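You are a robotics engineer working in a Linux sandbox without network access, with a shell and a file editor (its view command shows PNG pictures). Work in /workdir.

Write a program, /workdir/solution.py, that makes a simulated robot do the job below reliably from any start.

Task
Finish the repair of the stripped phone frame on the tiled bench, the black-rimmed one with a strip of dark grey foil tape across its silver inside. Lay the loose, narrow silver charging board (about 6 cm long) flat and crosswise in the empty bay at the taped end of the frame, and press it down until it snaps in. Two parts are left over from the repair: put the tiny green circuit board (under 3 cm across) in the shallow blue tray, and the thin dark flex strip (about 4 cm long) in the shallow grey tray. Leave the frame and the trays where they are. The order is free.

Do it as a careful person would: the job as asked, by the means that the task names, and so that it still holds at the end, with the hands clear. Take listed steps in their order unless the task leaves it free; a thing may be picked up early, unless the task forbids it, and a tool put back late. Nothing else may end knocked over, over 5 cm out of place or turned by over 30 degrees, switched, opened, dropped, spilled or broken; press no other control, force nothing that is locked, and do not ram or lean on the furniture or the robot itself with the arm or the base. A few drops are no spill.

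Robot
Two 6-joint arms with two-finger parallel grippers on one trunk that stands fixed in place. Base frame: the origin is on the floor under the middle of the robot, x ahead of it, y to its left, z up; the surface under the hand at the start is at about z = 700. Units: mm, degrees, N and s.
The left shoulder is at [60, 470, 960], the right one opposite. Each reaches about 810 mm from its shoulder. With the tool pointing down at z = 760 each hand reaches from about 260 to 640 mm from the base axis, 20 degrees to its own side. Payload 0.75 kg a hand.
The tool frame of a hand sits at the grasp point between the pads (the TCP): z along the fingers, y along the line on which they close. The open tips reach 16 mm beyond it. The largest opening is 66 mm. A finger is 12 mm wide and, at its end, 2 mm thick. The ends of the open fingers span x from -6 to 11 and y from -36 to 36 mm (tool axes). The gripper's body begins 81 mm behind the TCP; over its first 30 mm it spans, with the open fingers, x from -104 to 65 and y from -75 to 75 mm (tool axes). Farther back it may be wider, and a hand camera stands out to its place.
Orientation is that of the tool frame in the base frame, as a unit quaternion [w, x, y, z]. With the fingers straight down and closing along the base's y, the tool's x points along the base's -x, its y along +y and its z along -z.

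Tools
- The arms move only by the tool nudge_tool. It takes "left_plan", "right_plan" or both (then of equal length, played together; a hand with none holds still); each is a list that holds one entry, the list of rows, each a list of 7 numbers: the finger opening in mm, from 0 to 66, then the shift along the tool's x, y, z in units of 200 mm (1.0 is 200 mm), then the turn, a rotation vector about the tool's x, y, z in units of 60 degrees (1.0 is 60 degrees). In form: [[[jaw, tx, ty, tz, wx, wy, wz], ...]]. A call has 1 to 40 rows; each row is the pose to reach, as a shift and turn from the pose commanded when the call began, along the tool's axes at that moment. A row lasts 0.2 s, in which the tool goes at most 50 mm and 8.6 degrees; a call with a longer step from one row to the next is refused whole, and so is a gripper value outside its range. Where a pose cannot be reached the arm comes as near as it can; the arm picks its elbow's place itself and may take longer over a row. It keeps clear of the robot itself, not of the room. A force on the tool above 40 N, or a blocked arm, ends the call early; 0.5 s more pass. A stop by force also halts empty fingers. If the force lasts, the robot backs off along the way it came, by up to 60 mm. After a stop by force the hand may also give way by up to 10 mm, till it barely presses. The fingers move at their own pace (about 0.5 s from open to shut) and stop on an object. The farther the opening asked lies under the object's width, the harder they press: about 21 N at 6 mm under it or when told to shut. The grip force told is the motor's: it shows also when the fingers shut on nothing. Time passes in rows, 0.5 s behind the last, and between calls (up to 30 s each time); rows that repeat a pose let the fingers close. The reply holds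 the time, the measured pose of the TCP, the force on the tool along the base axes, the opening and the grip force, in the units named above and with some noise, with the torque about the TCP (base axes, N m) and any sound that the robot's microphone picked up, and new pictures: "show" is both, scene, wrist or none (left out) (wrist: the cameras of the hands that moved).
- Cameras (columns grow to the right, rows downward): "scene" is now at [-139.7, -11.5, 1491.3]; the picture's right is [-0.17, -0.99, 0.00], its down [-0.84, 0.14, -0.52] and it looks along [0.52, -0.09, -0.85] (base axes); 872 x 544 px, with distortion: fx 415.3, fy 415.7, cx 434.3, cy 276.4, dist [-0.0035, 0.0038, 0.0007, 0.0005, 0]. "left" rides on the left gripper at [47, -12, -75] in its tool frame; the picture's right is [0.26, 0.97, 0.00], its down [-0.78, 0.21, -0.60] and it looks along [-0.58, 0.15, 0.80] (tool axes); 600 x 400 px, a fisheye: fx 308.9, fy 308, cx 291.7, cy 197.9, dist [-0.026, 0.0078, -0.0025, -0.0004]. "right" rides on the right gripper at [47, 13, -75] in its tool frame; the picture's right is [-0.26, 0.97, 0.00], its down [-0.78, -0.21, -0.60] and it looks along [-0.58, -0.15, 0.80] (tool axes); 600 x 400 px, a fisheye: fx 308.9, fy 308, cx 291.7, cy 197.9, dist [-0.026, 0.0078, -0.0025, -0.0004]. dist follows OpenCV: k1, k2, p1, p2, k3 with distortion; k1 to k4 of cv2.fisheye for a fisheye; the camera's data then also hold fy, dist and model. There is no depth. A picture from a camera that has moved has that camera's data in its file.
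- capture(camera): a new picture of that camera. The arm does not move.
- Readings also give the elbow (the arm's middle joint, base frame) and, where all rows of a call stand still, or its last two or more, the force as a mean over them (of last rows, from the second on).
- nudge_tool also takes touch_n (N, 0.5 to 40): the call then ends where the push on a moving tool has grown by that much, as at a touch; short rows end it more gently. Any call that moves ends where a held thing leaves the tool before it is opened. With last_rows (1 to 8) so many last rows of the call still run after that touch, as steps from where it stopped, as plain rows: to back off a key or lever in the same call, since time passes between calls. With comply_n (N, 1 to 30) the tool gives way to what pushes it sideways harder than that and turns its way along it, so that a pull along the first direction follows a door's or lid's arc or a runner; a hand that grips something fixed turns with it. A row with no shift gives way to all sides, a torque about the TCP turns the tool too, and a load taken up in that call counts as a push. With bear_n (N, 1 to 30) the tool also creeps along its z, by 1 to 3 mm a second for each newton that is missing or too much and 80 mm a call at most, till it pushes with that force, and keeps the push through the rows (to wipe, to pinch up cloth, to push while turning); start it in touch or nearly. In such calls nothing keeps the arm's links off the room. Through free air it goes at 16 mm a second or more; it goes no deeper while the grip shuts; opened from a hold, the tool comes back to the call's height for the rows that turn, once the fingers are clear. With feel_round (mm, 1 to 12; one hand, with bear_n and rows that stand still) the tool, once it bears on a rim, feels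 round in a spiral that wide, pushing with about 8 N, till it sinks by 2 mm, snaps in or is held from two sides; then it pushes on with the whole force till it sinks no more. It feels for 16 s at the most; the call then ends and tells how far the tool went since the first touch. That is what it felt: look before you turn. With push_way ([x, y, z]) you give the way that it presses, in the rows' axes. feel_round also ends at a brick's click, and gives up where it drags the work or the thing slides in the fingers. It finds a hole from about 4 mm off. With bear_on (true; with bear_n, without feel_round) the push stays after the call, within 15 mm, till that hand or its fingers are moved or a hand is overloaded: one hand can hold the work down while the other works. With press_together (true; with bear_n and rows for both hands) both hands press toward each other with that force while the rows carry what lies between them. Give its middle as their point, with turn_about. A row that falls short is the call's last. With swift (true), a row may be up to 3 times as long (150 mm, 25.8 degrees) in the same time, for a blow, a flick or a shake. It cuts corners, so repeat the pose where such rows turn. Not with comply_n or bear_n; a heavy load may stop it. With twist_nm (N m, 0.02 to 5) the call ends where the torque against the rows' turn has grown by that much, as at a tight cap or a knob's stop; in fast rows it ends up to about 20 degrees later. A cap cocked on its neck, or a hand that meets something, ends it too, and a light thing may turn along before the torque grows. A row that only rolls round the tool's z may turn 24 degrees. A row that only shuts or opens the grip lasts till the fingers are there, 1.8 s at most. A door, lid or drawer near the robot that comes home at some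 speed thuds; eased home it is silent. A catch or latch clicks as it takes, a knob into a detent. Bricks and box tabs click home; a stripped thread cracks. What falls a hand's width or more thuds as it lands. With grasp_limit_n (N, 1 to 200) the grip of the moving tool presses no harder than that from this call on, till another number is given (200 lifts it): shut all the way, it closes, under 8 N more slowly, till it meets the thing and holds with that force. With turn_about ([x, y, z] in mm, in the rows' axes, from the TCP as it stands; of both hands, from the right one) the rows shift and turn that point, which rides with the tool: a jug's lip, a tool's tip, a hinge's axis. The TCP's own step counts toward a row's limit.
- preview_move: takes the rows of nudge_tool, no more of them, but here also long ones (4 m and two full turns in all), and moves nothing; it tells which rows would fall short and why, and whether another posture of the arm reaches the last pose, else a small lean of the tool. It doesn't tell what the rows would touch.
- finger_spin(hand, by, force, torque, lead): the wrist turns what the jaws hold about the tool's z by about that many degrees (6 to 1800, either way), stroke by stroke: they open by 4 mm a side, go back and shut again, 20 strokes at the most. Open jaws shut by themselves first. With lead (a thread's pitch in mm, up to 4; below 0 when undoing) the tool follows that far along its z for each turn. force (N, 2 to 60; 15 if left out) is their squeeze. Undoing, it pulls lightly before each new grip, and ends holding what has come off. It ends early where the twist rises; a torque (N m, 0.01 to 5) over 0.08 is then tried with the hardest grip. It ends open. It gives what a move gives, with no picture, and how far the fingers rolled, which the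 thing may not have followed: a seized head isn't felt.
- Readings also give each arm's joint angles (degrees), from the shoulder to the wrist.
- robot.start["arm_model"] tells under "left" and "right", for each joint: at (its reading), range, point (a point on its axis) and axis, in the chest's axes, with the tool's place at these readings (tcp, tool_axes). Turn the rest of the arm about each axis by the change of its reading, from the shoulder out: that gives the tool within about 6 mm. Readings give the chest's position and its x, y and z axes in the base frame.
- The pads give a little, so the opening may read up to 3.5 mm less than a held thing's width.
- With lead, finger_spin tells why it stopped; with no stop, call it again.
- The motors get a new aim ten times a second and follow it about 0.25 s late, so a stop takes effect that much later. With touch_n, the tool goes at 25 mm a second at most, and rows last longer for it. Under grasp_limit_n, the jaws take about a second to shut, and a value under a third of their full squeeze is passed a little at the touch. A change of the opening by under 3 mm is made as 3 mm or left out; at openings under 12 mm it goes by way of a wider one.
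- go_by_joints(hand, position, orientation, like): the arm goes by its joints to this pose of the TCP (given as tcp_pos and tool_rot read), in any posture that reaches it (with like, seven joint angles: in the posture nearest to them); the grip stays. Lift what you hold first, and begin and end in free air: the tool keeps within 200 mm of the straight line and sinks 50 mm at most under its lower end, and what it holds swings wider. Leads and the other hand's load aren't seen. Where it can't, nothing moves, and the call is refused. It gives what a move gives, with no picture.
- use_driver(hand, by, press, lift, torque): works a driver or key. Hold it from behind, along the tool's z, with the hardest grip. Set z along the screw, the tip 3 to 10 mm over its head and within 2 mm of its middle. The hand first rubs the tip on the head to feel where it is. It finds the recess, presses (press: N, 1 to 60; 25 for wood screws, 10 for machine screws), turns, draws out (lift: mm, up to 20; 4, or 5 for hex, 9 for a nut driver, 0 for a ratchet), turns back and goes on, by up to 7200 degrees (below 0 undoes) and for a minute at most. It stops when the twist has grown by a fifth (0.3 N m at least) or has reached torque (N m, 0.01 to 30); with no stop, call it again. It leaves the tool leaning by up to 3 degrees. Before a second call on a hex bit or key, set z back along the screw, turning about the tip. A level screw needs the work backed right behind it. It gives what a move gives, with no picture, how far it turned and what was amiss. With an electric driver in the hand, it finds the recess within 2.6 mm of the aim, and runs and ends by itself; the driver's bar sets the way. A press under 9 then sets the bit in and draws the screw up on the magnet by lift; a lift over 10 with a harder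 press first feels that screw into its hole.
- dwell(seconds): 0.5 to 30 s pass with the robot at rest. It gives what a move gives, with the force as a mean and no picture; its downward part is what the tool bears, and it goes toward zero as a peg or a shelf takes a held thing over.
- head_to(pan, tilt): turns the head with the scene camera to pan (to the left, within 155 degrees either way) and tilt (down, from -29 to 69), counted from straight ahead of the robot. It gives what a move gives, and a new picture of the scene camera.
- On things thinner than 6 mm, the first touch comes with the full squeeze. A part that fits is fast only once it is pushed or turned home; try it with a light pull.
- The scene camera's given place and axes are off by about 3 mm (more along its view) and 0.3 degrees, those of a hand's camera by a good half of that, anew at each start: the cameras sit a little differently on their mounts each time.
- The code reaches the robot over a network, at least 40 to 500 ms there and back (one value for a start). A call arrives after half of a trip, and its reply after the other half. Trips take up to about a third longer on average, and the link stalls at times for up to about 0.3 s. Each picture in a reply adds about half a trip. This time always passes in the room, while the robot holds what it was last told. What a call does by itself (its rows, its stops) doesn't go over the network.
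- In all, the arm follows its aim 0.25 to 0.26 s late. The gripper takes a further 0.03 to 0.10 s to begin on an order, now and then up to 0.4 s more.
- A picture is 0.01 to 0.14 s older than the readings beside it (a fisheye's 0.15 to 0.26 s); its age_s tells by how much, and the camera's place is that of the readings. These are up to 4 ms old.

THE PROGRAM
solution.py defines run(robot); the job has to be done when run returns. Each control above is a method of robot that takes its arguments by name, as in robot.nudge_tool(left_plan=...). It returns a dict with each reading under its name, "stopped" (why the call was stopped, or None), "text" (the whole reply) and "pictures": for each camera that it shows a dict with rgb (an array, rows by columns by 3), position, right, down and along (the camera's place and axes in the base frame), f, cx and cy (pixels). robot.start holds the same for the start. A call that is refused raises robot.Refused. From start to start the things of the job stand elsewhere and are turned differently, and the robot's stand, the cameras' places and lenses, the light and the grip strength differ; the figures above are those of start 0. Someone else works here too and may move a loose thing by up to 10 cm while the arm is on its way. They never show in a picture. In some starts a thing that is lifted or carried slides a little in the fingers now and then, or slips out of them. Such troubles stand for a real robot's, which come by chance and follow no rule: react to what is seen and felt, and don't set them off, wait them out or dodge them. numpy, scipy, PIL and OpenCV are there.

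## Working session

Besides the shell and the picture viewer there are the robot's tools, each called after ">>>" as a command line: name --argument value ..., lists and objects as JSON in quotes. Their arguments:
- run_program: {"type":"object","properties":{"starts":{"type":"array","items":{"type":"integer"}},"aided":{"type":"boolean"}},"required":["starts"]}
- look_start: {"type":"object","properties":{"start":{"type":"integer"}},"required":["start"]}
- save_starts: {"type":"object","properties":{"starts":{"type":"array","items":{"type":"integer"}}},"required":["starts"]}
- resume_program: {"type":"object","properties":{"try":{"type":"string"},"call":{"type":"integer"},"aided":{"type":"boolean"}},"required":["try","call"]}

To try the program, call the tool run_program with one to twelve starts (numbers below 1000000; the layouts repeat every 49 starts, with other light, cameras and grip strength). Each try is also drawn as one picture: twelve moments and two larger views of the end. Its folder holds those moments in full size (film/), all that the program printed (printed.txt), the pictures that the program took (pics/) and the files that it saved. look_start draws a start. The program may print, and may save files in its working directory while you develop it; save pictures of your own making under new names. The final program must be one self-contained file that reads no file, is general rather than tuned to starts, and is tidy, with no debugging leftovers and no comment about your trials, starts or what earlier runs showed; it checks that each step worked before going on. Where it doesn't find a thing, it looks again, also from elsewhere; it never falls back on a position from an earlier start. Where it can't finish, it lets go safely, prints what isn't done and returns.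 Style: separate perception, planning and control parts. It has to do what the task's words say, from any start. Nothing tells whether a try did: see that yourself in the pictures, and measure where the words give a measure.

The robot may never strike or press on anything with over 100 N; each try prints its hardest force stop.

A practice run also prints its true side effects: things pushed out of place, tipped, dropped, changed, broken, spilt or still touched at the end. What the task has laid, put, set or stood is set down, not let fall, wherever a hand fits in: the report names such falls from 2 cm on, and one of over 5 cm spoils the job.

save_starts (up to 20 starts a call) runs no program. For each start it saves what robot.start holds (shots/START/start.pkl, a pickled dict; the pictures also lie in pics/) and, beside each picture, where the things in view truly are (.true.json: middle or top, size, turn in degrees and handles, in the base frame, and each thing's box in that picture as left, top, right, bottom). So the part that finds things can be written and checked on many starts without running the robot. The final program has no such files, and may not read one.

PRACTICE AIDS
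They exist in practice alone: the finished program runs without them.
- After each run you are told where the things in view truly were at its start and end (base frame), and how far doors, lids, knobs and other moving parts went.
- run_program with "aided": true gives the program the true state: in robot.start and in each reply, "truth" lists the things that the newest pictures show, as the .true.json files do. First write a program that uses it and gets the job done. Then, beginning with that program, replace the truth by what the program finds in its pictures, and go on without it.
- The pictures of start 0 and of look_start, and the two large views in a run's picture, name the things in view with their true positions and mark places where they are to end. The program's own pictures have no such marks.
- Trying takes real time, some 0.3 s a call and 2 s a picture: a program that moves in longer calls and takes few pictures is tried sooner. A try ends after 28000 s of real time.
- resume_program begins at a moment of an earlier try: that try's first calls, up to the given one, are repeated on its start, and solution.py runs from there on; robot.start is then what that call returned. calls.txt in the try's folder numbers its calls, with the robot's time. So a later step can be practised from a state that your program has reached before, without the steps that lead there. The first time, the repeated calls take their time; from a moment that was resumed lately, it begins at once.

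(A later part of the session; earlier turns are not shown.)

```bash
cd /workdir && cat src/d_kin.py src/e_plan.py
```

```text
# ------------------------------------------------------------------ planning

class Trouble(Exception):
    """A step did not work out."""


class Lost(Trouble):
    """A thing is not where it was."""

    def __init__(self, shape):
        super().__init__(f"the {shape.name} is not where it was")
        self.shape = shape


class Chain:
    """Kinematics of one arm, from its six moving joints to the fingertips."""

    MOVING = [0, 1, 3, 4, 5, 6]
    WRIST = 200.0   # from the wrist to the fingertips

    def __init__(self, side, start):
        model = start["arm_model"][side]
        chest, frame = np.array(start["chest position"]), np.array(start["chest axes"]).T
        self.home = np.array(model["at"])[self.MOVING]
        self.limits = np.array(model["range"], float)[self.MOVING]
        self.limits[4, 0] = 5.0   # in a straight wrist the joints swing wide for a small turn of the hand
        self.points = np.array(model["point"])[self.MOVING] @ frame.T + chest
        axes = np.array(model["axis"])[self.MOVING] @ frame.T
        self.axes = axes / np.linalg.norm(axes, axis=1, keepdims=True)
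        self.rot = Rotation.from_matrix(frame @ np.array(model["tool_axes"]).T).as_matrix()
        self.tip = frame @ model["tcp"] + chest + self.rot @ TIP
        self.shoulder = self.points[1]

    def links(self, joints):
        """Each joint's axis and a point on it, the fingertips' place and the tool's rotation."""
        rot, shift, axes, points = np.eye(3), np.zeros(3), [], []
        for axis, point, angle in zip(self.axes, self.points, joints - self.home):
            axes.append(rot @ axis)
            points.append(rot @ point + shift)
            step = turn(axis * angle)
            shift, rot = shift + rot @ (point - step @ point), rot @ step
        return np.array(axes), np.array(points), rot @ self.tip + shift, rot @ self.rot

    def forward(self, joints):
        """The fingertips' place, the tool's rotation, and their slopes per degree of each joint."""
        axes, points, tip, rot = self.links(joints)
        return tip, rot, np.vstack([np.radians(np.cross(axes, tip - points)).T, axes.T])

    def softness(self, joints):
        """How far each joint sags from its aim under the arm's weight, and how far it lags by friction."""
        axes, points, tip, _ = self.links(joints)
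        wrist, hand = (np.cross(end - points, -UP / 1000) for end in (points[4], tip))
        wrist, hand = (axes * wrist).sum(1), (axes * hand).sum(1)
        sag = wrist * [0, 1.33, 1.25, 0, 0, 0] + hand * [0, 1.8, 0, 2.5, 0.9, 0]
        return sag, np.abs(wrist) * [0, 1.46, 0.47, 0, 0, 0] + [0.12, 0.45, 0.28, 0.10, 0.11, 0.15]

    def step(self, joints, miss, moving):
        """The change of the moving joints that best makes up a small miss of the pose."""
        slopes = self.forward(joints)[2] * np.isin(range(6), moving)
        weighted = slopes.T * [1.0, 1.0, 1.0, 0.4, 0.4, 0.7]
        return np.linalg.solve(weighted @ slopes + 0.2 * np.eye(6), weighted @ miss)

    def inverse(self, tip, rot, seed):
        """The joint angles next to seed that reach the pose, or None."""
        joints = np.array(seed, float)
        for _ in range(40):
            at, facing, slopes = self.forward(joints)
            miss = np.r_[tip - at, turn_vector(rot @ facing.T)]
            if np.abs(miss).max() < 2e-3:
                return joints
            step = np.linalg.solve(slopes.T @ slopes + 1e-3 * np.eye(6), slopes.T @ miss)
            joints += step * min(1.0, 15 / np.abs(step).max())
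        return None

    def posture(self, tip, rot):
        """The elbow-up joint angles for a pose with the fingers roughly down, or None."""
        at, facing, _ = self.forward(self.home)
        bearing = [np.degrees(np.arctan2(*(point - self.shoulder)[1::-1])) for point in (at, tip)]
        seed = np.array([self.home[0] + self.axes[0, 2] * wrap(bearing[1] - bearing[0]), 40, 90, 0, 50, 0])
        facing = self.forward(seed)[1]
        seed[5] = np.sign(self.axes[5] @ self.rot[:, 2]) * np.degrees(
            np.arctan2(rot[:, 0] @ facing[:, 1], rot[:, 0] @ facing[:, 0]))
        joints = self.inverse(tip, rot, seed)
        if joints is not None:
            joints[5] = wrap(joints[5])
        return joints

    def straight(self, joints, tip, rot, pace=16.0):
        """Joint angles along the fingertips' straight way to a pose, the given ones first."""
        goal = self.posture(tip, rot)
        if goal is None:
            raise Trouble("a pose is out of the arm's reach")
        start, facing, _ = self.forward(joints)
        count = int(max(np.linalg.norm(tip - start) / pace, np.abs(goal - joints)[3:].max() / 5.0,
                        np.linalg.norm(turn_vector(rot @ facing.T)) / 5.0)) + 1
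        way = [joints]
        for part in np.arange(1, count + 1) / count:
            blend = joints + part * (goal - joints)
            exact = self.inverse(start + part * (tip - start), self.forward(blend)[1], blend)
            way.append(blend if exact is None else exact)
        return np.array(way)

    def rows(self, joints, others):
        """How many rows it takes from one set of joint angles to another."""
        (tip, rot, _), (to_tip, to_rot, _) = self.forward(joints), self.forward(others)
        return 1 + int(max(np.linalg.norm(to_tip - tip) / 40, np.linalg.norm(turn_vector(to_rot @ rot.T)) / 7.5))

    def stretch(self, tip, rot):
        """The distance from the shoulder to the wrist."""
        return np.linalg.norm(tip - self.WRIST * rot[:, 2] - self.shoulder)

    def spare(self, tip, rot):
        """How many degrees the joint nearest to a limit has left in a pose; negative out of reach."""
        joints = self.posture(tip, rot)
        return -1.0 if joints is None else min((joints - self.limits[:, 0]).min(), (self.limits[:, 1] - joints).min())


@dataclass(frozen=True)
class Grip:
    """A way to pinch a thing, in its own frame: where the fingers stand, the hand's heading,
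    the width and the height of what lies between them, and by how much they open wider than that."""
    x: float
    y: float
    z: float
    yaw: float
    width: float
    depth: float
    cost: float = 0.0
    flip_cost: float = 0.0
    play: float = 9.0


@dataclass(frozen=True)
class Cage:
    """A loose grip that turns a thin part on the bench: the fingers' gap, and the degrees by which the part lags."""
    grip: Grip
    gap: float
    lag: float

    def mirrored(self):
        return Cage(replace(self.grip, y=-self.grip.y, yaw=-self.grip.yaw), self.gap, self.lag)


@dataclass(frozen=True)
class Overhang:
    """How a thin part lies to be taken over the bench's edge, with its own x pointing out.

    Its origin stays inside the edge by inside, give or take slack, and its heading, which repeats after period,
    is off by skew at most. The fingers pass the edge at margin. The cages turn it to the left and to the right.
    """
    inside: float
    slack: float
    period: float
    skew: float
    margin: float
    left: Cage
    right: Cage

    def mirrored(self):
        return replace(self, left=self.right.mirrored(), right=self.left.mirrored())


GRIPS = {STRIP: [Grip(0.0, 0.0, 0.0, -0.5, 5.8, 1.3)],
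         STRIP_BACK: [Grip(0.0, 0.0, 0.0, 0.5, 5.8, 1.3)],
         STRIP_ON_EDGE: [Grip(0.0, 0.0, 1.5, 0.0, 0.8, 4.0)],
         GREEN: [Grip(5.1, -1.3, 0.0, 0.0, 22.6, 1.2), Grip(-1.1, -1.5, 0.0, 90.0, 26.9, 1.2, 0.5)],
         GREEN_BACK: [Grip(5.1, 1.3, 0.0, 0.0, 22.6, 1.2), Grip(-1.1, 1.5, 0.0, 90.0, 26.9, 1.2, 0.5)],
         BOARD: [Grip(0.0, 4.0, 1.3, 90.0, 8.2, 2.7, flip_cost=20.0, play=6.5),   # flipped, the fingers hide the frame
                 Grip(0.0, 4.0, 1.3, 0.0, 7.0, 2.7, 10.0, play=6.5)]}
STRIP_CAGE = Cage(GRIPS[STRIP][0], 10.5, 18.5)
OVERHANGS = {STRIP: Overhang(9.0, 2.5, 180.0, 10.0, 1.5, STRIP_CAGE, STRIP_CAGE),
             GREEN: Overhang(5.2, 1.5, 360.0, 8.0, 0.8, Cage(Grip(3.5, -1.3, 0.0, 0.0, 22.6, 1.2), 25.5, 13.0),
                             Cage(Grip(-1.1, -4.0, 0.0, 90.0, 26.9, 1.2), 28.8, 15.0))}
OVERHANGS.update({STRIP_BACK: OVERHANGS[STRIP].mirrored(), GREEN_BACK: OVERHANGS[GREEN].mirrored()})
BOARD_ENDS = [[Grip(24.5 * end, 0.0, 1.25, 90.0, 0.0, 2.0, flip_cost=6.0), Grip(22.5 * end, 0.0, 1.25, 0.0, 0.0, 2.7, 2.0)]
              for end in (-1, 1)]
BAY = (-62.5, -0.1, 1.5)   # the middle of the bay's floor, in the frame's own axes
BITE = 3.0                 # how far under the bench's top the fingers reach beside its edge
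FINGER_TAPER = 19.0        # degrees by which a finger's narrow side slants
TRAY_FLOOR = 2.0
MAX_STRETCH = 588.0
RELAY_COST = 5.0           # of laying a part down on the way and taking it afresh
STAND_PLACE = Place(STAND, 0.0, 0.0, 0.0)


@dataclass(frozen=True)
class Hold:
    """Which arm takes a thing by which grip, how the hand is turned to it and how far it leans."""
    side: str
    grip: Grip
    flip: float
    lean: float

    @property
    def jaw(self):
        return self.grip.width + self.grip.play

    def pose(self, place):
        """The fingertips' place and the tool's rotation when the thing lies at place."""
        grip, yaw, lean = self.grip, place.yaw + self.grip.yaw + self.flip, np.radians(self.lean)
        ahead = np.sign(lean) * max(0.0, TIP_HALF * np.cos(lean) - grip.depth / max(2 * np.tan(abs(lean)), 1e-3))
        return place.point(grip.x, grip.y, grip.z + tip_drop(self.lean)) + ahead * heading(yaw), hand_rotation(yaw, self.lean)


@dataclass(frozen=True)
class Shove:
    """One move of a thin part on the bench: turned by sweep between fingers gap apart, or dragged under shut ones."""
    hold: Hold
    goal: Place
    gap: float = 0.0
    sweep: float = 0.0


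def hand_points(jaw):
    """Points on the outside of the hand, in the tool's axes from the fingertips; the last three are its camera's."""
    fingers = [(x, side * (jaw / 2 + out), -back) for side in (1, -1)
               for back, half, thick in ((0, 5, 2), (8, 7, 6), (16, 9, 10), (24, 12, 13), (50, 22, 23), (80, 34, 33))
               for x in (-half, half) for out in (0, thick)]
    body = [(x, y, -97) for x in (-32, 25) for y in (-75, -25, 25, 75)]
    body += [(x, y, -100) for x in (-110, -70) for y in (-40, 0, 40)] + [(63, y, -90) for y in (-30, 0, 30)]
    return np.array(fingers + body, float)


class World:
    """Where things were last seen, and the room that they leave."""

    def __init__(self):
        self.places, self.cans = {}, []
        self.edge = None   # the x of the bench's front edge
        self.tried = []    # the holds that were tried, each with the place of its thing

    def note(self, place):
        self.places[place.shape.thing] = place

    def is_free(self, place):
        """Whether a thing can lie level at a place: a small one not on the frame, nor on a tray's wall."""
        if place.shape.thing in LARGE:
            return True
        gaps = [self.places[tray].clearance(place.origin) for tray in TRAYS if tray in self.places]
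        return self.frame_gap(place) > (1 if place.shape is BOARD else -4) and all(gap > 2 or gap < -8 and place.z > BENCH_Z for gap in gaps)

    def frame_gap(self, place):
        """How far a small thing lies from the frame; negative where it overlaps it."""
        corners = place.shape.corners() @ yawed(place.yaw).T + place.origin
        points = np.linspace(corners, np.roll(corners, 2, 0), 6)
        return self.places[FRAME].clearance(points).min() if FRAME in self.places else np.inf

    def others(self, *ignore):
        return [place for place in (*self.places.values(), *self.cans) if place.shape.thing not in ignore]

    def room(self, points, ignore=()):
        """The least distance from points to anything but the bench."""
        gaps = []
        for place in (STAND_PLACE, *self.others()):
            if place.shape.thing not in ignore:
                level = place.clearance(points)
                if place.shape in TRAYS:
                    level = np.abs(level + 6) - 6
                gaps.append(np.maximum(level, points[:, 2] - place.z - place.shape.height))
        return float(np.min(gaps, initial=1000.0))

    def strain(self, chain, hold, place, ignore):
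        """What speaks against a hold at a place: a stretched arm and little room; infinite if it cannot be."""
        tip, rot = hold.pose(place)
        stretch = max(chain.stretch(tip + lift * UP, rot) for lift in (0, 40))
        if stretch > MAX_STRETCH:
            return np.inf
        room = self.room(tip + hand_points(hold.jaw + 6) @ rot.T, ignore)
        return np.inf if room < -2 else (max(0, stretch - 535) / 22) ** 2 + (max(0, 15 - room) / 5) ** 2

    def distrust(self, hold, place):
        """What speaks against a hold because one like it has been tried on a thing that still lies there."""
        return sum(7.0 * np.exp(-abs(hold.lean - other.lean) / 25) for other, there in self.tried
                   if other == replace(hold, lean=other.lean) and is_near(place, there, 12, 12))

    def slides_free(self, start, end):
        """Whether a part can slide straight from one place to another without nearing anything."""
        way = np.linspace(start.origin, end.origin, 2 + int(distance(start, end) / 12))
        points = way[:, None] + start.shape.corners()[::2] @ yawed(start.yaw).T
        gaps = [other.clearance(points).min(1) for other in self.others(start.shape.thing)]
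        return all(gap.min() >= min(10.0, gap[0] - 0.5) for gap in gaps)

    def elbow_room(self, place):
        """How far a part could turn freely at a place, in mm beyond its own radius."""
        gaps = [other.clearance(place.origin) for other in self.others(place.shape.thing)]
        return min(gaps + [place.x - self.edge]) - place.shape.radius


def cheapest_first(options):
    """Those of the options (cost, ...) that are possible at all, sorted by cost."""
    return sorted((option for option in options if option[0] < np.inf), key=lambda option: option[0])


def plan_holds(world, chains, place, grips, ignore):
    """Every hold that the arms can take on a thing at place, as (cost, hold), the cheapest first."""
    options = []
    for side, grip, flip, lean in product(chains, grips, (0.0, 180.0), range(-40, 41, 5)):
        hold = Hold(side, grip, flip, lean)
        cost = grip.cost + grip.flip_cost * flip / 180 + (lean / 12) ** 2 + world.distrust(hold, place)
        cost += world.strain(chains[side], hold, place, ignore)
        if cost < np.inf and (spare := chains[side].spare(*hold.pose(place))) > 6:
            options.append((cost + 20 / spare, hold))
    return cheapest_first(options)


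def plan_transfer(world, chains, place, goals, ignore):
    """The best way to take a thing from place to one of the goals (cost, place), as (cost, hold, goal)."""
    best, ignore = (np.inf, None, None), (place.shape.thing, *ignore)
    for cost, hold in plan_holds(world, chains, place, GRIPS[place.shape], ignore):
        if cost < best[0]:
            more, goal = plan_goal(world, chains[hold.side], hold, place, goals, ignore)
            best = min(best, (cost + more, hold, goal), key=lambda option: option[0])
    return best


def plan_goal(world, chain, hold, place, goals, ignore):
    """The cheapest of the goals for a thing that is held so and comes from place, as (cost, goal)."""
    options = [(cost + world.strain(chain, hold, goal, ignore) + abs(wrap(goal.yaw - place.yaw)) / 180, goal) for cost, goal in goals]
    for cost, goal in cheapest_first(options):
        if (spare := chain.spare(*hold.pose(goal))) > 6:
            return cost + 20 / spare, goal
    return np.inf, None


def tray_goals(part, tray):
    """Places for a part well inside a tray; the middle costs least."""
    return [(np.hypot(x / 50, y / 25) ** 2, Place(part, *tray.point(x, y)[:2], yaw, tray.z + TRAY_FLOOR))
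            for x, y, yaw in product((-40, 0, 40), (-15, 0, 15), range(0, 360, 30))]


def relay_goals(world, chains, part, goals, ignore):
    """Free places amid the bench from which a part can be taken on to the cheapest of the goals."""
    holds = plan_holds(world, chains, cheapest_first(goals)[0][1], GRIPS[part], (part, *ignore))[:6]
    relays = []
    for x, y in product(world.edge + np.array([70, 110, 150, 190]), range(-200, 201, 40)):
        if world.elbow_room(Place(part, x, y, 0.0)) > 20:
            for place in (Place(part, x, y, yaw) for yaw in range(0, 360, 30)):
                relays += [(cost + world.strain(chains[hold.side], hold, place, (part,)), place, hold) for cost, hold in holds]
    return [(cost, place) for cost, place, hold in cheapest_first(relays)[:200] if chains[hold.side].spare(*hold.pose(place)) > 20]


def bay_place(frame):
    """Where the charging board belongs: crosswise in the bay, its socket toward the frame's end."""
    x, y, z = frame.point(*BAY)
    return Place(BOARD, x, y, frame.yaw + 90.0, z)


def plan_press(world, chains, board, grips, miss):
    """The hold for pressing one end of the charging board, and the same hold on the bare bench next to it.

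    miss(side, tip, rot) tells how far that hand is from a pose now.
    """
    options = []
    for cost, hold in plan_holds(world, chains, board, grips, (BOARD, FRAME)):
        way = miss(hold.side, *hold.pose(board))
        for x, y in ((np.sign(hold.grip.x) * 49.0, 0.0), (hold.grip.x, 26.0), (0.0, 26.0)):
            beside = replace(hold, grip=replace(hold.grip, x=x, y=y, z=BENCH_Z - board.z))
            options.append((cost + np.linalg.norm(way[:3]) / 50 + np.linalg.norm(way[3:]) / 10 + np.hypot(x - hold.grip.x, y) / 30
                            + world.strain(chains[hold.side], beside, board, (BOARD, FRAME)), hold, beside))
    if not cheapest_first(options):
        raise Trouble("neither hand reaches the end of the charging board")
    return cheapest_first(options)[0][1:]


def plan_travel(world, chain, joints, tip, rot, height, points, ignore):
    """The corners of a way to a pose, crossing at the lowest height from height on that leaves room for points."""
    start, facing, _ = chain.forward(joints)
    for level in BENCH_Z + np.array([rise for rise in (14, 22, 35, 50, 70, 100, 145, 200) if rise >= height]):
        corners = [(np.r_[start[:2], max(start[2], level)], facing), (np.r_[tip[:2], max(tip[2], level)], rot)]
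        begin = chain.posture(*corners[0])
        poses = map(chain.forward, chain.straight(joints if begin is None else begin, *corners[1]))
        if all(world.room(at + points @ turned.T, ignore) > 8 for at, turned, _ in poses):
            break
    return corners + [(tip, rot)]


def plan_view(world, chain, spot, heights):
    """A pose from which the hand's camera shows the bench around spot."""
    yaw = np.degrees(np.arctan2(*(spot - chain.shoulder)[1::-1]))
    views = product(enumerate((0.45, 0.9, 1.35, 1.8, 0.0, -0.45)), heights)
    for (_, back), height in sorted(views, key=lambda view: 35 * view[0][0] + view[1]):
        tip, rot = np.r_[spot[:2], BENCH_Z + height] - back * min(height, 90) * heading(yaw), hand_rotation(yaw)
        if chain.stretch(tip, rot) < 560 and world.room(tip + hand_points(66.0) @ rot.T) > 8 and chain.spare(tip, rot) > 6:
            return tip, rot
    return np.array([380.0, np.clip(spot[1], -260, 260), BENCH_Z + 200]), hand_rotation(0)


class EdgePlanner:
    """Plans, one step at a time, how a thin part is turned, slid over the bench's edge and taken there.

    Such a part shoots out of fingers that pinch it on the bench. Beside the edge they reach under it.
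    """

    def __init__(self, world, chains, side, tray):
        self.world, self.chains, self.side, self.tray = world, chains, side, tray
        self.lean = -12.0
        self.extra_lag = 0.0

    def choose_lean(self, read_pose):
        """Take the least lean that keeps the hand off the robot's stand, both truly and by its readings."""
        place, body = Place(STRIP, self.world.edge, 0.0, 180.0), hand_points(0.0)[-3:]
        for self.lean in np.arange(-12.0, -39.5, -1.0):
            pose = self.bite(place).pose(place)
            if all(STAND_PLACE.clearance(tip + body @ rot.T).min() > 0 for tip, rot in (pose, read_pose(*pose))):
                break

    @property
    def waiting_x(self):
        """Where a part waits while the hand looks at it and at the edge together."""
        return self.world.edge + 30.0 - self.lean / 2

    def is_near(self, place):
        return place.x < self.waiting_x + 15

    def view(self, place):
        """The pose from which the hand's camera shows the edge and a part near it."""
        x = self.world.edge + np.clip(place.x - self.world.edge, 12.0, 22.0)
        return np.array([x, place.y, BENCH_Z + 16]), hand_rotation(0.0, self.lean)

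    def fingertip(self, place, side, yaw, lean):
        """The hold in which shut fingertips, heading yaw, bear on a part a little inward of its middle."""
        return Hold(side, Grip(3.5 * heading(place.yaw)[0], 0.0, place.shape.height, -place.yaw, 0.0, 0.0), yaw, lean)

    def bite(self, place):
        """The hold on a part that juts over the edge."""
        grip, edge = GRIPS[place.shape][0], self.world.edge
        middle = place.point(0.0, grip.y)
        x = edge - BITE * np.tan(np.radians(FINGER_TAPER - self.lean)) - OVERHANGS[place.shape].margin
        y = middle[1] + (edge - 3.0 - middle[0]) * np.tan(np.radians(place.yaw + grip.yaw))
        return Hold(self.side, Grip(*place.local([x, y, BENCH_Z - BITE]), -place.yaw, grip.width, 0.0), 0.0, self.lean)

    def stations(self, place):
        """The places at which a part can wait to be slid over the edge, with their costs."""
        chain, part, options = self.chains[self.side], place.shape.thing, []
        tray = self.world.places[self.tray]
        for y in place.y + np.arange(-300, 301, 10):
            station, brink = (Place(place.shape, x, y, 180.0) for x in (self.waiting_x, self.world.edge + 5))
            way = np.linspace(station.origin, tray.origin, 20)
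            crossed = min([other.clearance(way).min() for other in self.world.others(part, self.tray)] + [30.0])
            cost = ((30 - crossed) / 30) ** 2 + distance(station, tray) / 300 + (max(0.0, abs(y) - 270) / 30) ** 2
            cost += sum(self.world.strain(chain, self.bite(brink), at, (part, STAND)) for at in (station, brink))
            if abs(y) < 330 and self.world.elbow_room(station) > 8:
                options.append((cost, replace(station, yaw=place.yaw)))
        return cheapest_first(options)

    def reachable(self, options):
        """The shove of the cheapest of the options (cost, shove, places) that keeps the joints off their limits, or None."""
        for _, shove, places in cheapest_first(options):
            if all(self.chains[shove.hold.side].spare(*shove.hold.pose(place)) > 8 for place in places):
                return shove
        return None

    def effort(self, hold, places):
        strains = (self.world.strain(self.chains[hold.side], hold, place, (place.shape.thing,)) for place in places)
        return max(strains) + 3.0 * (hold.side != self.side)

    def turning(self, place, angle):
        """How to turn a part between loose fingers, by as much of angle as one stroke allows; None if not here."""
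        if self.world.elbow_room(place) < 12:
            return None
        cage, options = OVERHANGS[place.shape].left if angle > 0 else OVERHANGS[place.shape].right, []
        for side, flip, stroke in product(self.chains, (0.0, 180.0), {np.clip(angle, -most, most) for most in (180.0, 90.0, 45.0)}):
            hold, sweep = Hold(side, cage.grip, flip, 0.0), stroke + np.sign(angle) * (cage.lag + self.extra_lag)
            tip, rot = hold.pose(place)
            pivot = tip - rot @ TIP
            *places, goal = (Place(place.shape, *(pivot + yawed(part) @ (place.origin - pivot))[:2], place.yaw + part)
                             for part in [*np.linspace(0.0, sweep, 2 + int(abs(sweep) / 10)), stroke])
            options.append((self.effort(hold, places) + abs(angle - stroke) / 10, Shove(hold, goal, cage.gap, sweep), places))
        return self.reachable(option for option in options if option[0] < 20)

    def dragging(self, place, goals):
        """How to drag a part to the best of the goals (cost, place), or to a corner on the way there."""
        def ways(start, ends):
            return cheapest_first((cost + distance(start, end) / 150, end) for cost, end in ends if self.world.slides_free(start, end))

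        ends = ways(place, goals)
        if not ends:
            corners = [replace(place, x=place.x + x, y=place.y + y) for x, y in product(range(-160, 161, 32), repeat=2)]
            onward = [(ways(corner, goals[:12]), corner) for corner in corners if self.world.elbow_room(corner) > 8]
            ends = ways(place, [(rest[0][0] if rest else 10 + corner.x / 50, corner) for rest, corner in onward])
        for _, end in ends[:6]:
            places = [Place(place.shape, *at[:2], place.yaw) for at in np.linspace(place.origin, end.origin, 5)]
            holds = [self.fingertip(place, *how) for how in product(self.chains, range(-180, 180, 30), (-12, -24, -33, 12, 24, 33))]
            step = self.reachable((self.effort(hold, places) + abs(hold.flip) / 60 + (hold.lean / 16) ** 2 + (hold.lean > 0),
                                   Shove(hold, end), places) for hold in holds)
            if step:
                return step
        raise Trouble(f"the {place.shape.name} cannot be slid clear")

    def turning_spots(self, place, angle):
        """Some places near a part at which it can be turned, with their costs."""
        spots = [replace(place, x=x, y=y) for x, y in product(max(305.0, self.world.edge + 55) + np.array([0, 30, 60]), range(-320, 321, 30))]
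        spots = cheapest_first((distance(place, spot) / 150 + max(0.0, 50 - self.world.elbow_room(spot)) / 20, spot)
                               for spot in spots if distance(place, spot) > 12 and self.world.elbow_room(spot) > 20)
        return [(cost, spot) for cost, spot in spots[:12] if self.turning(spot, angle)]

    def learn(self, before, shove, after):
        """Sweep farther from now on if a part has lagged so much behind the fingers that it hardly turned."""
        stroke = wrap(shove.goal.yaw - before.yaw)
        short = np.sign(stroke) * wrap(shove.goal.yaw - after.yaw, 180.0)
        if shove.gap and (max(4.0, 0.45 * abs(stroke)) < short < 25 or short < -4):
            self.extra_lag = np.clip(self.extra_lag + short, 0.0, 25.0)

    def next_step(self, place, fussy):
        """The next shove, or None once the part is ready to be taken.

        While fussy, a part that can be turned where it lies is set squarer than it has to be.
        """
        overhang = OVERHANGS[place.shape]
        skew = wrap(180.0 - place.yaw, overhang.period)
        if abs(skew) > overhang.skew * (0.5 if fussy and not self.is_near(place) else 1.0):
            step = self.turning(place, skew)
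            if step or abs(skew) > overhang.skew:
                return step or self.dragging(place, self.turning_spots(place, skew))
        stations = self.stations(place)
        if not stations:
            raise Trouble("there is no room at the bench's edge")
        if not (self.is_near(place) and any(abs(station.y - place.y) < 1 for cost, station in stations if cost < stations[0][0] + 3)):
            return self.dragging(place, stations)
        excess = place.x - self.world.edge - overhang.inside
        if abs(excess) < overhang.slack:
            return None
        return Shove(self.fingertip(place, self.side, 0.0, self.lean), replace(place, x=place.x - excess + 8.0 * (excess > 15)))


def plan_side(chains, tray):
    """The arm that is nearer to a tray."""
    return min(chains, key=lambda side: np.linalg.norm(chains[side].shoulder - tray.origin))
```

```bash
cd /workdir && cat src/f_control.py
```

```text
# ------------------------------------------------------------------ control

BASE, SHOULDER, WRIST = 0, 1, (3, 4, 5)   # which of the moving joints


class Arm:
    """One arm, moved so that it ends where it is meant to in spite of its soft, sticky joints.

    Each joint only follows once its aim leads by LAG. A move adds that lead in the direction of
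    travel and takes it away again at the end, so that the arm rests without creeping.
    """

    GIVE = np.array([0.28, 0.38, 0.24, 1.0, 0.5, 1.5])      # degrees per N m

    def __init__(self, robot, side):
        self.robot, self.side = robot, side
        self.chain, self.eye = Chain(side, robot.start), HandEye(side, robot.start)
        self.jaw, self.snaps = 66.0, 0
        self.read(robot.start)
        self.aim = self.joints.copy()

    def read(self, reply):
        self.reply = reply
        tcp, self.read_rot = tool_reading(reply, self.side)
        self.read_tip = tcp + self.read_rot @ TIP
        told = np.array(reply[self.side + "_joint angles"])[Chain.MOVING]
        exact = self.chain.inverse(self.read_tip, self.read_rot, told)
        self.joints = told if exact is None else exact
        self.gap, self.squeeze = reply[self.side + "_finger_gap"], reply[self.side + "_finger_force"]
        heard = str(reply.get("heard"))
        self.snaps += heard.count("snap") - heard.count("pop")
        self.force = np.array(reply.get(self.side + "_mean force") or reply[self.side + "_force"], float)

    @property
    def tip(self):
        return self.eye.true_pose(self.read_tip, self.read_rot)[0]

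    @property
    def rot(self):
        return self.eye.true_pose(self.read_tip, self.read_rot)[1]

    def engage(self):
        """Command the pose that the arm stands in, so that the aims from here on are known exactly."""
        self.aim = self.joints.copy()
        tip, rot, _ = self.chain.forward(self.aim)
        x, y, z, w = Rotation.from_matrix(rot).as_quat().tolist()
        self.read(self.robot.go_by_joints(hand=self.side, position=(tip - rot @ TIP).tolist(), orientation=[w, x, y, z],
                                          like=list(self.reply[self.side + "_joint angles"])))

    def play(self, aims, show=False, **options):
        """Send one row for each set of joint aims, and more rows between those that lie far apart."""
        steps = zip([self.aim, *aims], aims)
        aims = [aim for old, new in steps for aim in np.linspace(old, new, 1 + self.chain.rows(old, new))[1:]]
        while aims:
            tip, rot, _ = self.chain.forward(self.aim)
            rows = []
            for aim in aims[:40]:
                to_tip, to_rot, _ = self.chain.forward(aim)
                shift, spin = rot.T @ (to_tip - to_rot @ TIP - tip + rot @ TIP), turn_vector(rot.T @ to_rot)
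                if np.linalg.norm(spin) > 160:
                    break
                rows.append([float(self.jaw), *(shift / 200).tolist(), *(spin / 60).tolist()])
            self.aim, aims = aims[len(rows) - 1], aims[len(rows):]
            if show and not aims:
                options["show"] = "wrist"
            self.read(self.robot.nudge_tool(**{self.side + "_plan": [rows]}, **options))
            stop = self.reply["stopped"]
            if stop:
                self.engage()
                raise Trouble(f"the {self.side} arm was stopped: {stop}")

    def route(self, tip, rot, pace):
        return self.chain.straight(self.joints, *self.eye.read_pose(tip, rot), pace)

    def leads(self, way):
        """The aims that take the joints along a way, the lead first."""
        steps = np.diff(way, axis=0)
        sense = np.clip(steps * len(steps) / 0.06, -1, 1)
        aims = []
        for joints, share in zip(way, [0.8 * sense[0], *sense]):
            sag, lag = self.chain.softness(joints)
            aims.append(joints - sag + share * lag)
        return aims

    def resting(self, joints):
        return joints - self.chain.softness(joints)[0]

    def move(self, tip, rot, pace=16.0):
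        """Go straight to a pose, pace mm in each row, and rest there."""
        way = self.route(tip, rot, pace)
        aims = self.leads(way)
        self.play(aims + [aims[-1]] * 3 + [self.resting(way[-1])])
        trace("move", self.side, tip, "miss", self.tip - tip)

    def miss(self, tip, rot):
        return np.r_[tip - self.tip, turn_vector(rot @ self.rot.T)]

    def is_at(self, tip, rot, within, height):
        """Whether the hand misses a pose by less than so many mm sideways and degrees, and less than height upward."""
        miss = np.abs(self.miss(tip, rot))
        return np.hypot(*miss[:2]) < within and miss[2] < height and (miss[3:] < within + np.array([0.8, 0.8, 0.2])).all()

    def leading(self, step, share=1.0):
        """The aims that make the joints take a small step."""
        sag, lag = self.chain.softness(self.joints + step)
        return self.joints + step - sag + share * lag * np.clip(step / 0.06, -1, 1)

    def settle(self, tip, rot, within, height):
        """Edge toward a nearby pose till the hand is there, making up for what each step falls short."""
        share, last, extra = np.full(6, 0.75), np.zeros(6), np.zeros(6)
        for attempt in range(8):
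            if self.is_at(tip, rot, within, height):
                break
            step = self.chain.step(self.joints, self.miss(tip, rot), range(6))
            stuck, goal = np.abs(step) > 0.6 * np.abs(last), self.joints + step
            share, last = np.where(step * last > 0, np.minimum(share + 0.1 * stuck, 1.2), 0.75), step
            self.play([self.leading(step, share) + extra] * 6 + [self.resting(goal) + extra / 2])
            extra = (0.6 * extra + 0.5 * (goal - self.joints)) * np.isin(range(6), (BASE, *WRIST))
        trace("settled", attempt, self.miss(tip, rot))

    def lower(self, tip, rot):
        """Let the hand down toward a pose in short steps, the wrist keeping it in line, till something bears it."""
        top, stalls = self.tip[2], 0
        for count in range(12):
            miss, height = self.miss(tip, rot), self.tip[2]
            if miss[2] > -0.5 or stalls == 2:
                break
            step = self.chain.step(self.joints, np.r_[miss[:2], max(miss[2], -1.4), miss[3:]], (SHOULDER, *WRIST))
            aim = self.leading(step, 0.85)
            if count:
                aim[SHOULDER] = self.aim[SHOULDER] + step[SHOULDER]
            self.play([aim] * 3)
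            stalls = stalls + 1 if top - 1 > self.tip[2] > height - 0.3 else 0
            trace("lower", self.miss(tip, rot))

    def pushing(self, joints, force):
        """The aims with which the arm pushes straight down with so many N."""
        torques = np.degrees(self.chain.forward(joints)[2][:3].T @ (-force * UP)) / 1000
        return self.resting(joints) + self.GIVE * torques

    def touch_down(self, tip, rot, pace=2.0):
        """Go slowly to a pose just under a surface, and lean on it lightly."""
        way = self.route(tip, rot, pace)
        aims = self.leads(way)
        self.play(aims + [aims[-1]] * 2 + [self.pushing(way[-1], 2.5)] * 3)

    def slide(self, tip, rot, force):
        """Move over the surface under the fingertips while bearing on it, and creep on till friction lets them arrive."""
        goal, ahead = np.r_[tip[:2], self.tip[2] - 1.5], tip[:2] - self.tip[:2]
        way = self.route(goal, rot, 3.0)
        sense = np.clip((way[-1] - way[0]) / 0.2, -1, 1)
        aims = [self.pushing(joints, force) + sense * self.chain.softness(joints)[1] for joints in way]
        self.play([self.pushing(self.joints, force)] * 2 + aims + [aims[-1]] * 2)
        for _ in range(10):
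            miss = tip[:2] - self.tip[:2]
            trace("creep", miss, self.tip[2])
            if np.linalg.norm(ahead) < 1.5 or miss @ ahead < 0.5 * np.linalg.norm(ahead):
                break
            step = np.r_[miss * min(0.85, 6.0 / np.linalg.norm(miss)), np.zeros(4)]
            self.play([self.aim + np.linalg.solve(self.chain.forward(self.joints)[2], step)] * 3)
        self.play([self.pushing(self.joints, force / 2)] * 2)

    def twist(self, angle):
        """Turn the upright hand with its last joint alone, while the fingertips bear lightly on the bench."""
        roll = np.eye(6)[5] * np.sign(self.chain.links(self.joints)[0][5] @ UP)
        aim = self.pushing(self.joints, 2.5)
        self.play([aim + roll * part for part in np.linspace(0.0, angle, 2 + int(abs(angle) / 5))] + [aim + roll * angle])

    def press(self, limit):
        """Push straight down on what the fingertips touch, ever harder till it snaps or limit is read, and ease off."""
        joints, snaps, force = self.joints, self.snaps, 3.0
        while self.snaps <= snaps and self.force[2] < limit - 2 and force < limit + 8:
            more = min(7.0, 0.8 * (limit - self.force[2]))
            self.play([self.pushing(joints, force + more * share) for share in (0.35, 0.7, 1.0, 1.0, 1.0)])
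            force += more
            trace("press", force, self.force, self.tip[2], tr(self))
        self.play([self.pushing(self.joints, part) for part in [*np.arange(force - 6, 3.0, -6.0), 2.5, 2.5]])

    def grip(self, jaw):
        self.jaw = jaw
        self.play([self.aim] * 4)

    def pinch(self, width, squeeze):
        """Close on a low thing in two stages, bearing down so that the fingertips stay at its foot."""
        for jaw in (width + 3.3, max(0.0, width - squeeze)):
            self.play([self.pushing(self.joints, 7.0)] * 3)
            trace("pinch", self.tip[2])
            self.grip(jaw)
        self.play([self.pushing(self.joints, 2.5)] * 2)

    def rise(self, height, pace=4.0):
        self.move(self.tip + height * UP, self.rot, pace)

    def look(self):
        self.play([self.aim], show=True)
        return self.eye.picture(self.reply)
```

```bash
cd /workdir && sed -n 1,270p src/g_job.py
```

```text
# ------------------------------------------------------------------ the job

SIDES = {"left": 1, "right": -1}
WIDE = 66.0
ATTEMPTS = 12  # at each of the three parts
SHOVES = 14    # to get a thin part over the bench's edge
SEATED = 0.9   # the most by which an end of the charging board may be felt to stand over its seat
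FLAT = 1.2     # the most by which its middle may be seen to


class Job:
    """The steps of the repair, each checked by what the cameras and the fingers tell."""

    def __init__(self, robot):
        self.robot, self.world = robot, World()
        self.arms = {side: Arm(robot, side) for side in SIDES}
        self.chains = {side: arm.chain for side, arm in self.arms.items()}
        self.carried = None   # the hold on the part in hand, and a safe place to lay it down
        for arm in self.arms.values():
            arm.engage()

    # ---- getting about

    def travel(self, arm, tip, rot):
        """Go to a pose over whatever lies between, and no higher than need be with a part in hand."""
        points, pace, ignore = hand_points(max(arm.jaw, arm.gap)), 20.0, ()
        height = 14 if np.linalg.norm(tip - arm.tip) < 80 else 70
        if self.carried and self.carried[0].side == arm.side:
            hold, source = self.carried
            at, facing = hold.pose(source)
            load = (source.shape.corners() @ yawed(source.yaw).T + source.origin - at) @ facing
            points, height, pace, ignore = np.vstack([points, load]), min(height, 22), 10.0, (source.shape.thing,)
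        for corner, facing in plan_travel(self.world, arm.chain, arm.joints, tip, rot, height, points, ignore):
            if not arm.is_at(corner, facing, 4.0, 4.0):
                arm.move(corner, facing, pace if np.linalg.norm(corner - arm.tip) > 40 else 7.0)

    def hover(self, arm, tip, rot):
        """Go to a pose, open the fingers as wide as there is room for, and take a picture."""
        rooms = {jaw: self.world.room(tip + hand_points(jaw) @ rot.T) for jaw in (WIDE, 45.0, 30.0, 15.0)}
        jaw = next(jaw for jaw, room in rooms.items() if room >= min(9.0, rooms[15.0]))
        arm.jaw = min(arm.jaw, jaw)
        self.travel(arm, tip, rot)
        arm.jaw = jaw
        return arm.look()

    def park(self, arm):
        """Take a hand out of the other one's way and out of the head camera's view."""
        spot = np.array([380.0, SIDES[arm.side] * 260.0, BENCH_Z + 340])
        if np.linalg.norm(arm.tip - spot) > 30:
            if arm.tip[2] < BENCH_Z + 160:
                arm.move(np.r_[arm.tip[:2], BENCH_Z + 170], arm.rot, 20.0)
            arm.move(spot, hand_rotation(0), 30.0)

    def take_turn(self, side):
        for other in self.arms.values():
            if other.side != side:
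                self.park(other)
        return self.arms[side]

    # ---- finding things

    def overview(self, pan=0.0):
        """Look over the bench with the head camera; give each thing's likely places."""
        for arm in self.arms.values():
            self.park(arm)
        picture = Picture(self.robot.head_to(pan=pan, tilt=54.0)["pictures"]["scene"])
        self.world.cans = find_cans(picture) or self.world.cans
        likely = survey(picture)
        for shape, places in likely.items():
            if places and (shape in LARGE or shape not in self.world.places):
                self.world.note(places[0])
        return likely

    def locate(self, arm, picture, known, radius, ground=BENCH):
        """Where a hand's picture shows a thing near a known place, or None. It may jut over the bench's edge."""
        def possible(place):
            turned = abs(wrap(place.yaw - known.yaw)) > 60
            return self.world.is_free(place) and not (known is self.world.places.get(FRAME) and turned)

        place = arm.eye.locate(picture, known, radius, possible, ground)
        if place is None and self.world.edge is not None and known.x < self.world.edge + 25:
            place = arm.eye.locate(picture.inside(self.world.edge), known, radius, possible, ground)
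        self.see_trays(arm, picture)
        return place

    def see_trays(self, arm, picture):
        """Set right the places of the trays near a hand; the head camera tells them only roughly."""
        for tray in TRAYS:
            if tray in self.world.places and self.world.places[tray].clearance(arm.tip) < 90:
                self.world.note(locate_tray(picture, self.world.places[tray]))
                trace("tray", self.world.places[tray], terr(arm, self.world.places[tray]))

    def locate_by_frame(self, arm, picture, known, radius):
        """Where a hand's picture shows the charging board on the frame or leaning on it, or None."""
        with suppress(Lost):   # the board may hide too much of it
            self.see(arm, FRAME, 25, picture)
        return locate_on_frame(picture, known.origin, radius)

    def see(self, arm, shape, radius, picture=None, ground=BENCH):
        """Find a thing again in the hand's picture, within radius of where it was."""
        picture, known = picture or arm.look(), self.world.places[shape]
        by_frame = shape is BOARD and self.world.frame_gap(known) < 8
        place = None if by_frame and known.z > BENCH_Z else self.locate(arm, picture, known, radius, ground)
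        if place is None and by_frame:
            place = self.locate_by_frame(arm, picture, known, min(radius, 40))
        if place is None:
            raise Lost(shape)
        self.world.note(place)
        trace("saw", place, terr(arm, place))
        return place

    def hints(self, shape):
        """Where to look for a lost thing: where it was, where the head camera suggests, then everywhere."""
        if shape in self.world.places:
            yield self.world.places[shape]
        if shape is BOARD and FRAME in self.world.places and shape in self.world.places:
            yield from (Place(shape, *self.world.places[FRAME].point(x)[:2], 0.0) for x in (-60, 0, 60))
        for pan in (0.0, 20.0):
            yield from self.overview(pan)[shape][:2]
        for y, x in product((-320, -160, 0, 160, 320), (300, 480)):
            yield Place(shape, x, y, 0.0)

    def search(self, hint, heights):
        """Look around a hint with a hand's camera: on the frame, the bench and in the trays. None if nothing shows."""
        arm, places = self.take_turn("left" if hint.y > 0 else "right"), self.world.places
        picture = self.hover(arm, *plan_view(self.world, arm.chain, hint.origin, heights))
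        near = [shape for shape in LARGE if hint.shape.thing not in LARGE and shape in places and places[shape].clearance(hint.origin) < 60]
        for z, ground in [(BENCH_Z, BENCH)] + [(BENCH_Z + TRAY_FLOOR, tray.paint[-1][1]) for tray in near if tray in TRAYS]:
            if place := self.locate(arm, picture, replace(hint, z=z), 130, ground):
                return place
        return self.locate_by_frame(arm, picture, hint, 50) if hint.shape is BOARD and FRAME in near else None

    def find(self, shape):
        """Search for a thing until a hand's camera shows it, and a small one again from close by."""
        for hint in self.hints(shape):
            place = self.search(hint, (90, 170))
            if place and shape not in LARGE:
                place = self.search(place, (45, 90, 170))
            if place:
                self.world.note(place)
                trace("found", place, [terr(arm, place) for arm in self.arms.values()])
                return
        raise Trouble(f"the {shape.name} is nowhere to be seen")

    def find_edge(self, side):
        """Look for the bench's front edge with a hand's camera, unless it is known."""
        for y in (180.0, 260.0, 100.0):
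            if self.world.edge is None:
                arm = self.take_turn(side)
                picture = self.hover(arm, np.array([285.0, SIDES[side] * y, BENCH_Z + 90]), hand_rotation(0.0, -35.0))
                nearest = min([self.world.places[shape].x - 40 for shape in LARGE if shape in self.world.places] + [400.0])
                self.world.edge = arm.eye.bench_edge(picture, 170.0, nearest)
        if self.world.edge is None:
            raise Trouble("the bench's front edge is nowhere to be seen")

    # ---- taking and setting down

    def approach(self, part, goals, ignore):
        """Bring the best hand over a part; give its hold, the goal, and whether that is only a stop on the way."""
        for _ in range(4):
            planned = self.world.places[part]
            cost, hold, goal = plan_transfer(self.world, self.chains, planned, goals, ignore)
            relay = False
            if cost > 2 * RELAY_COST:
                self.find_edge(plan_side(self.chains, planned))
                stops = relay_goals(self.world, self.chains, part, goals, ignore)
                detour = plan_transfer(self.world, self.chains, planned, stops, ignore)
                if relay := detour[0] + RELAY_COST < cost:
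                    cost, hold, goal = detour
            if hold is None:
                raise Trouble(f"neither hand can take the {part.name} to its place")
            trace("PLAN", cost, relay, hold, goal)
            self.world.tried.append((hold, planned))
            arm = self.take_turn(hold.side)
            tip, rot = hold.pose(planned)
            place = self.see(arm, part, 130, self.hover(arm, tip + 40 * UP, rot))
            if is_near(place, planned, 25, 15):
                return hold, goal, relay
        raise Trouble(f"the {part.name} does not stay in its place")

    def close_in(self, part, hold):
        """From above a part, bring the open fingers down around it by sight."""
        arm = self.arms[hold.side]
        arm.jaw = hold.jaw
        tip, rot = hold.pose(self.world.places[part])
        arm.move(tip + 6 * UP, rot, 4.0)
        for _ in range(4):
            with suppress(Lost):   # from so near the fingers may hide it
                tip, rot = hold.pose(self.see(arm, part, 6))
            if arm.is_at(tip + 5 * UP, rot, 0.9, 2.5):
                break
            arm.settle(tip + 5 * UP, rot, 0.6, 2.0)
        arm.touch_down(tip - 1.5 * UP, rot)
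        trace("down", arm.tip - tip, turn_vector(arm.rot @ rot.T), arm.force)

    def holding(self):
        """Whether the fingers press on something as wide as the part. The grip may slacken for a moment."""
        hold = self.carried[0]
        arm = self.arms[hold.side]
        for _ in range(2):
            if arm.squeeze > 2.5 and max(arm.jaw + 0.3, hold.grip.width - 3.5) < arm.gap < hold.grip.width + 3:
                return True
            arm.play([arm.aim])
        return False

    def check_grip(self):
        arm = self.arms[self.carried[0].side]
        trace("grip", arm.gap, arm.squeeze, tinfo(arm, self.carried[1].shape))
        if not self.holding():
            raise Trouble(f"the fingers do not hold the {self.carried[1].shape.name}")

    def pick(self, part, goals, ignore=()):
        """Pinch a part where it lies, with a hold that suits one of the goals; by way of a stop on the bench if need be."""
        for _ in range(3):
            hold, goal, relay = self.approach(part, goals, ignore)
            arm, (tip, rot) = self.arms[hold.side], hold.pose(self.world.places[part])
            self.see(arm, part, 12, self.hover(arm, tip + 16 * UP, rot))
            self.close_in(part, hold)
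            self.carried = (hold, self.world.places[part])
            arm.pinch(hold.grip.width, 6.0 if part is BOARD else 3.0)
            self.check_grip()
            arm.rise(12.0, 3.0)
            self.check_grip()
            if not relay:
                return goal
            self.set_down(goal)
        raise Trouble(f"neither hand can take the {part.name} to its place")

    def set_down(self, goal):
        """Lay the part in hand down at goal and let go."""
        hold = self.carried[0]
        arm, (tip, rot) = self.arms[hold.side], hold.pose(goal)
        self.travel(arm, tip + 14 * UP, rot)
        self.check_grip()
        arm.touch_down(tip - 5.5 * UP, rot, 3.0)
        trace("set down", arm.tip - tip, arm.force, tinfo(arm, goal.shape))
        arm.rise(2.0, 1.0)   # so that the opening fingers do not drag a tray along
        self.world.note(goal)
        self.let_go()

    def let_go(self, rise=30.0):
        hold, self.carried = self.carried[0], None
        arm = self.arms[hold.side]
        arm.grip(hold.jaw)
        arm.rise(rise, 5.0)

    # ---- the left-over parts

    def inspect_near_edge(self, planner, part, expected):
        """See the edge and a part near it in one picture. Where it is expected, the part may be too much in the shade."""
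        arm = self.take_turn(planner.side)
        planner.choose_lean(arm.eye.read_pose)
        picture = self.hover(arm, *planner.view(self.world.places[part]))
        for first in (True, False):
            edge = arm.eye.bench_edge(picture, self.world.edge - 22, self.world.edge + 22)
            if edge is None:
                self.world.edge = None
                raise Trouble("the bench's front edge is not where it was")
            self.world.edge = edge
            if first:
                try:
                    self.see(arm, part, 12, picture.inside(edge))
                except Lost:
                    trace("UNSEEN", tinfo(arm, part))
                    if not expected:
                        raise
        trace("EDGE", self.world.edge, "lean", planner.lean, "inside", self.world.places[part].x - self.world.edge, tinfo(arm, part))

    def shove(self, part, shove, look):
        """Turn a part between loose fingers or drag it under shut ones; with look, see it again just before."""
```

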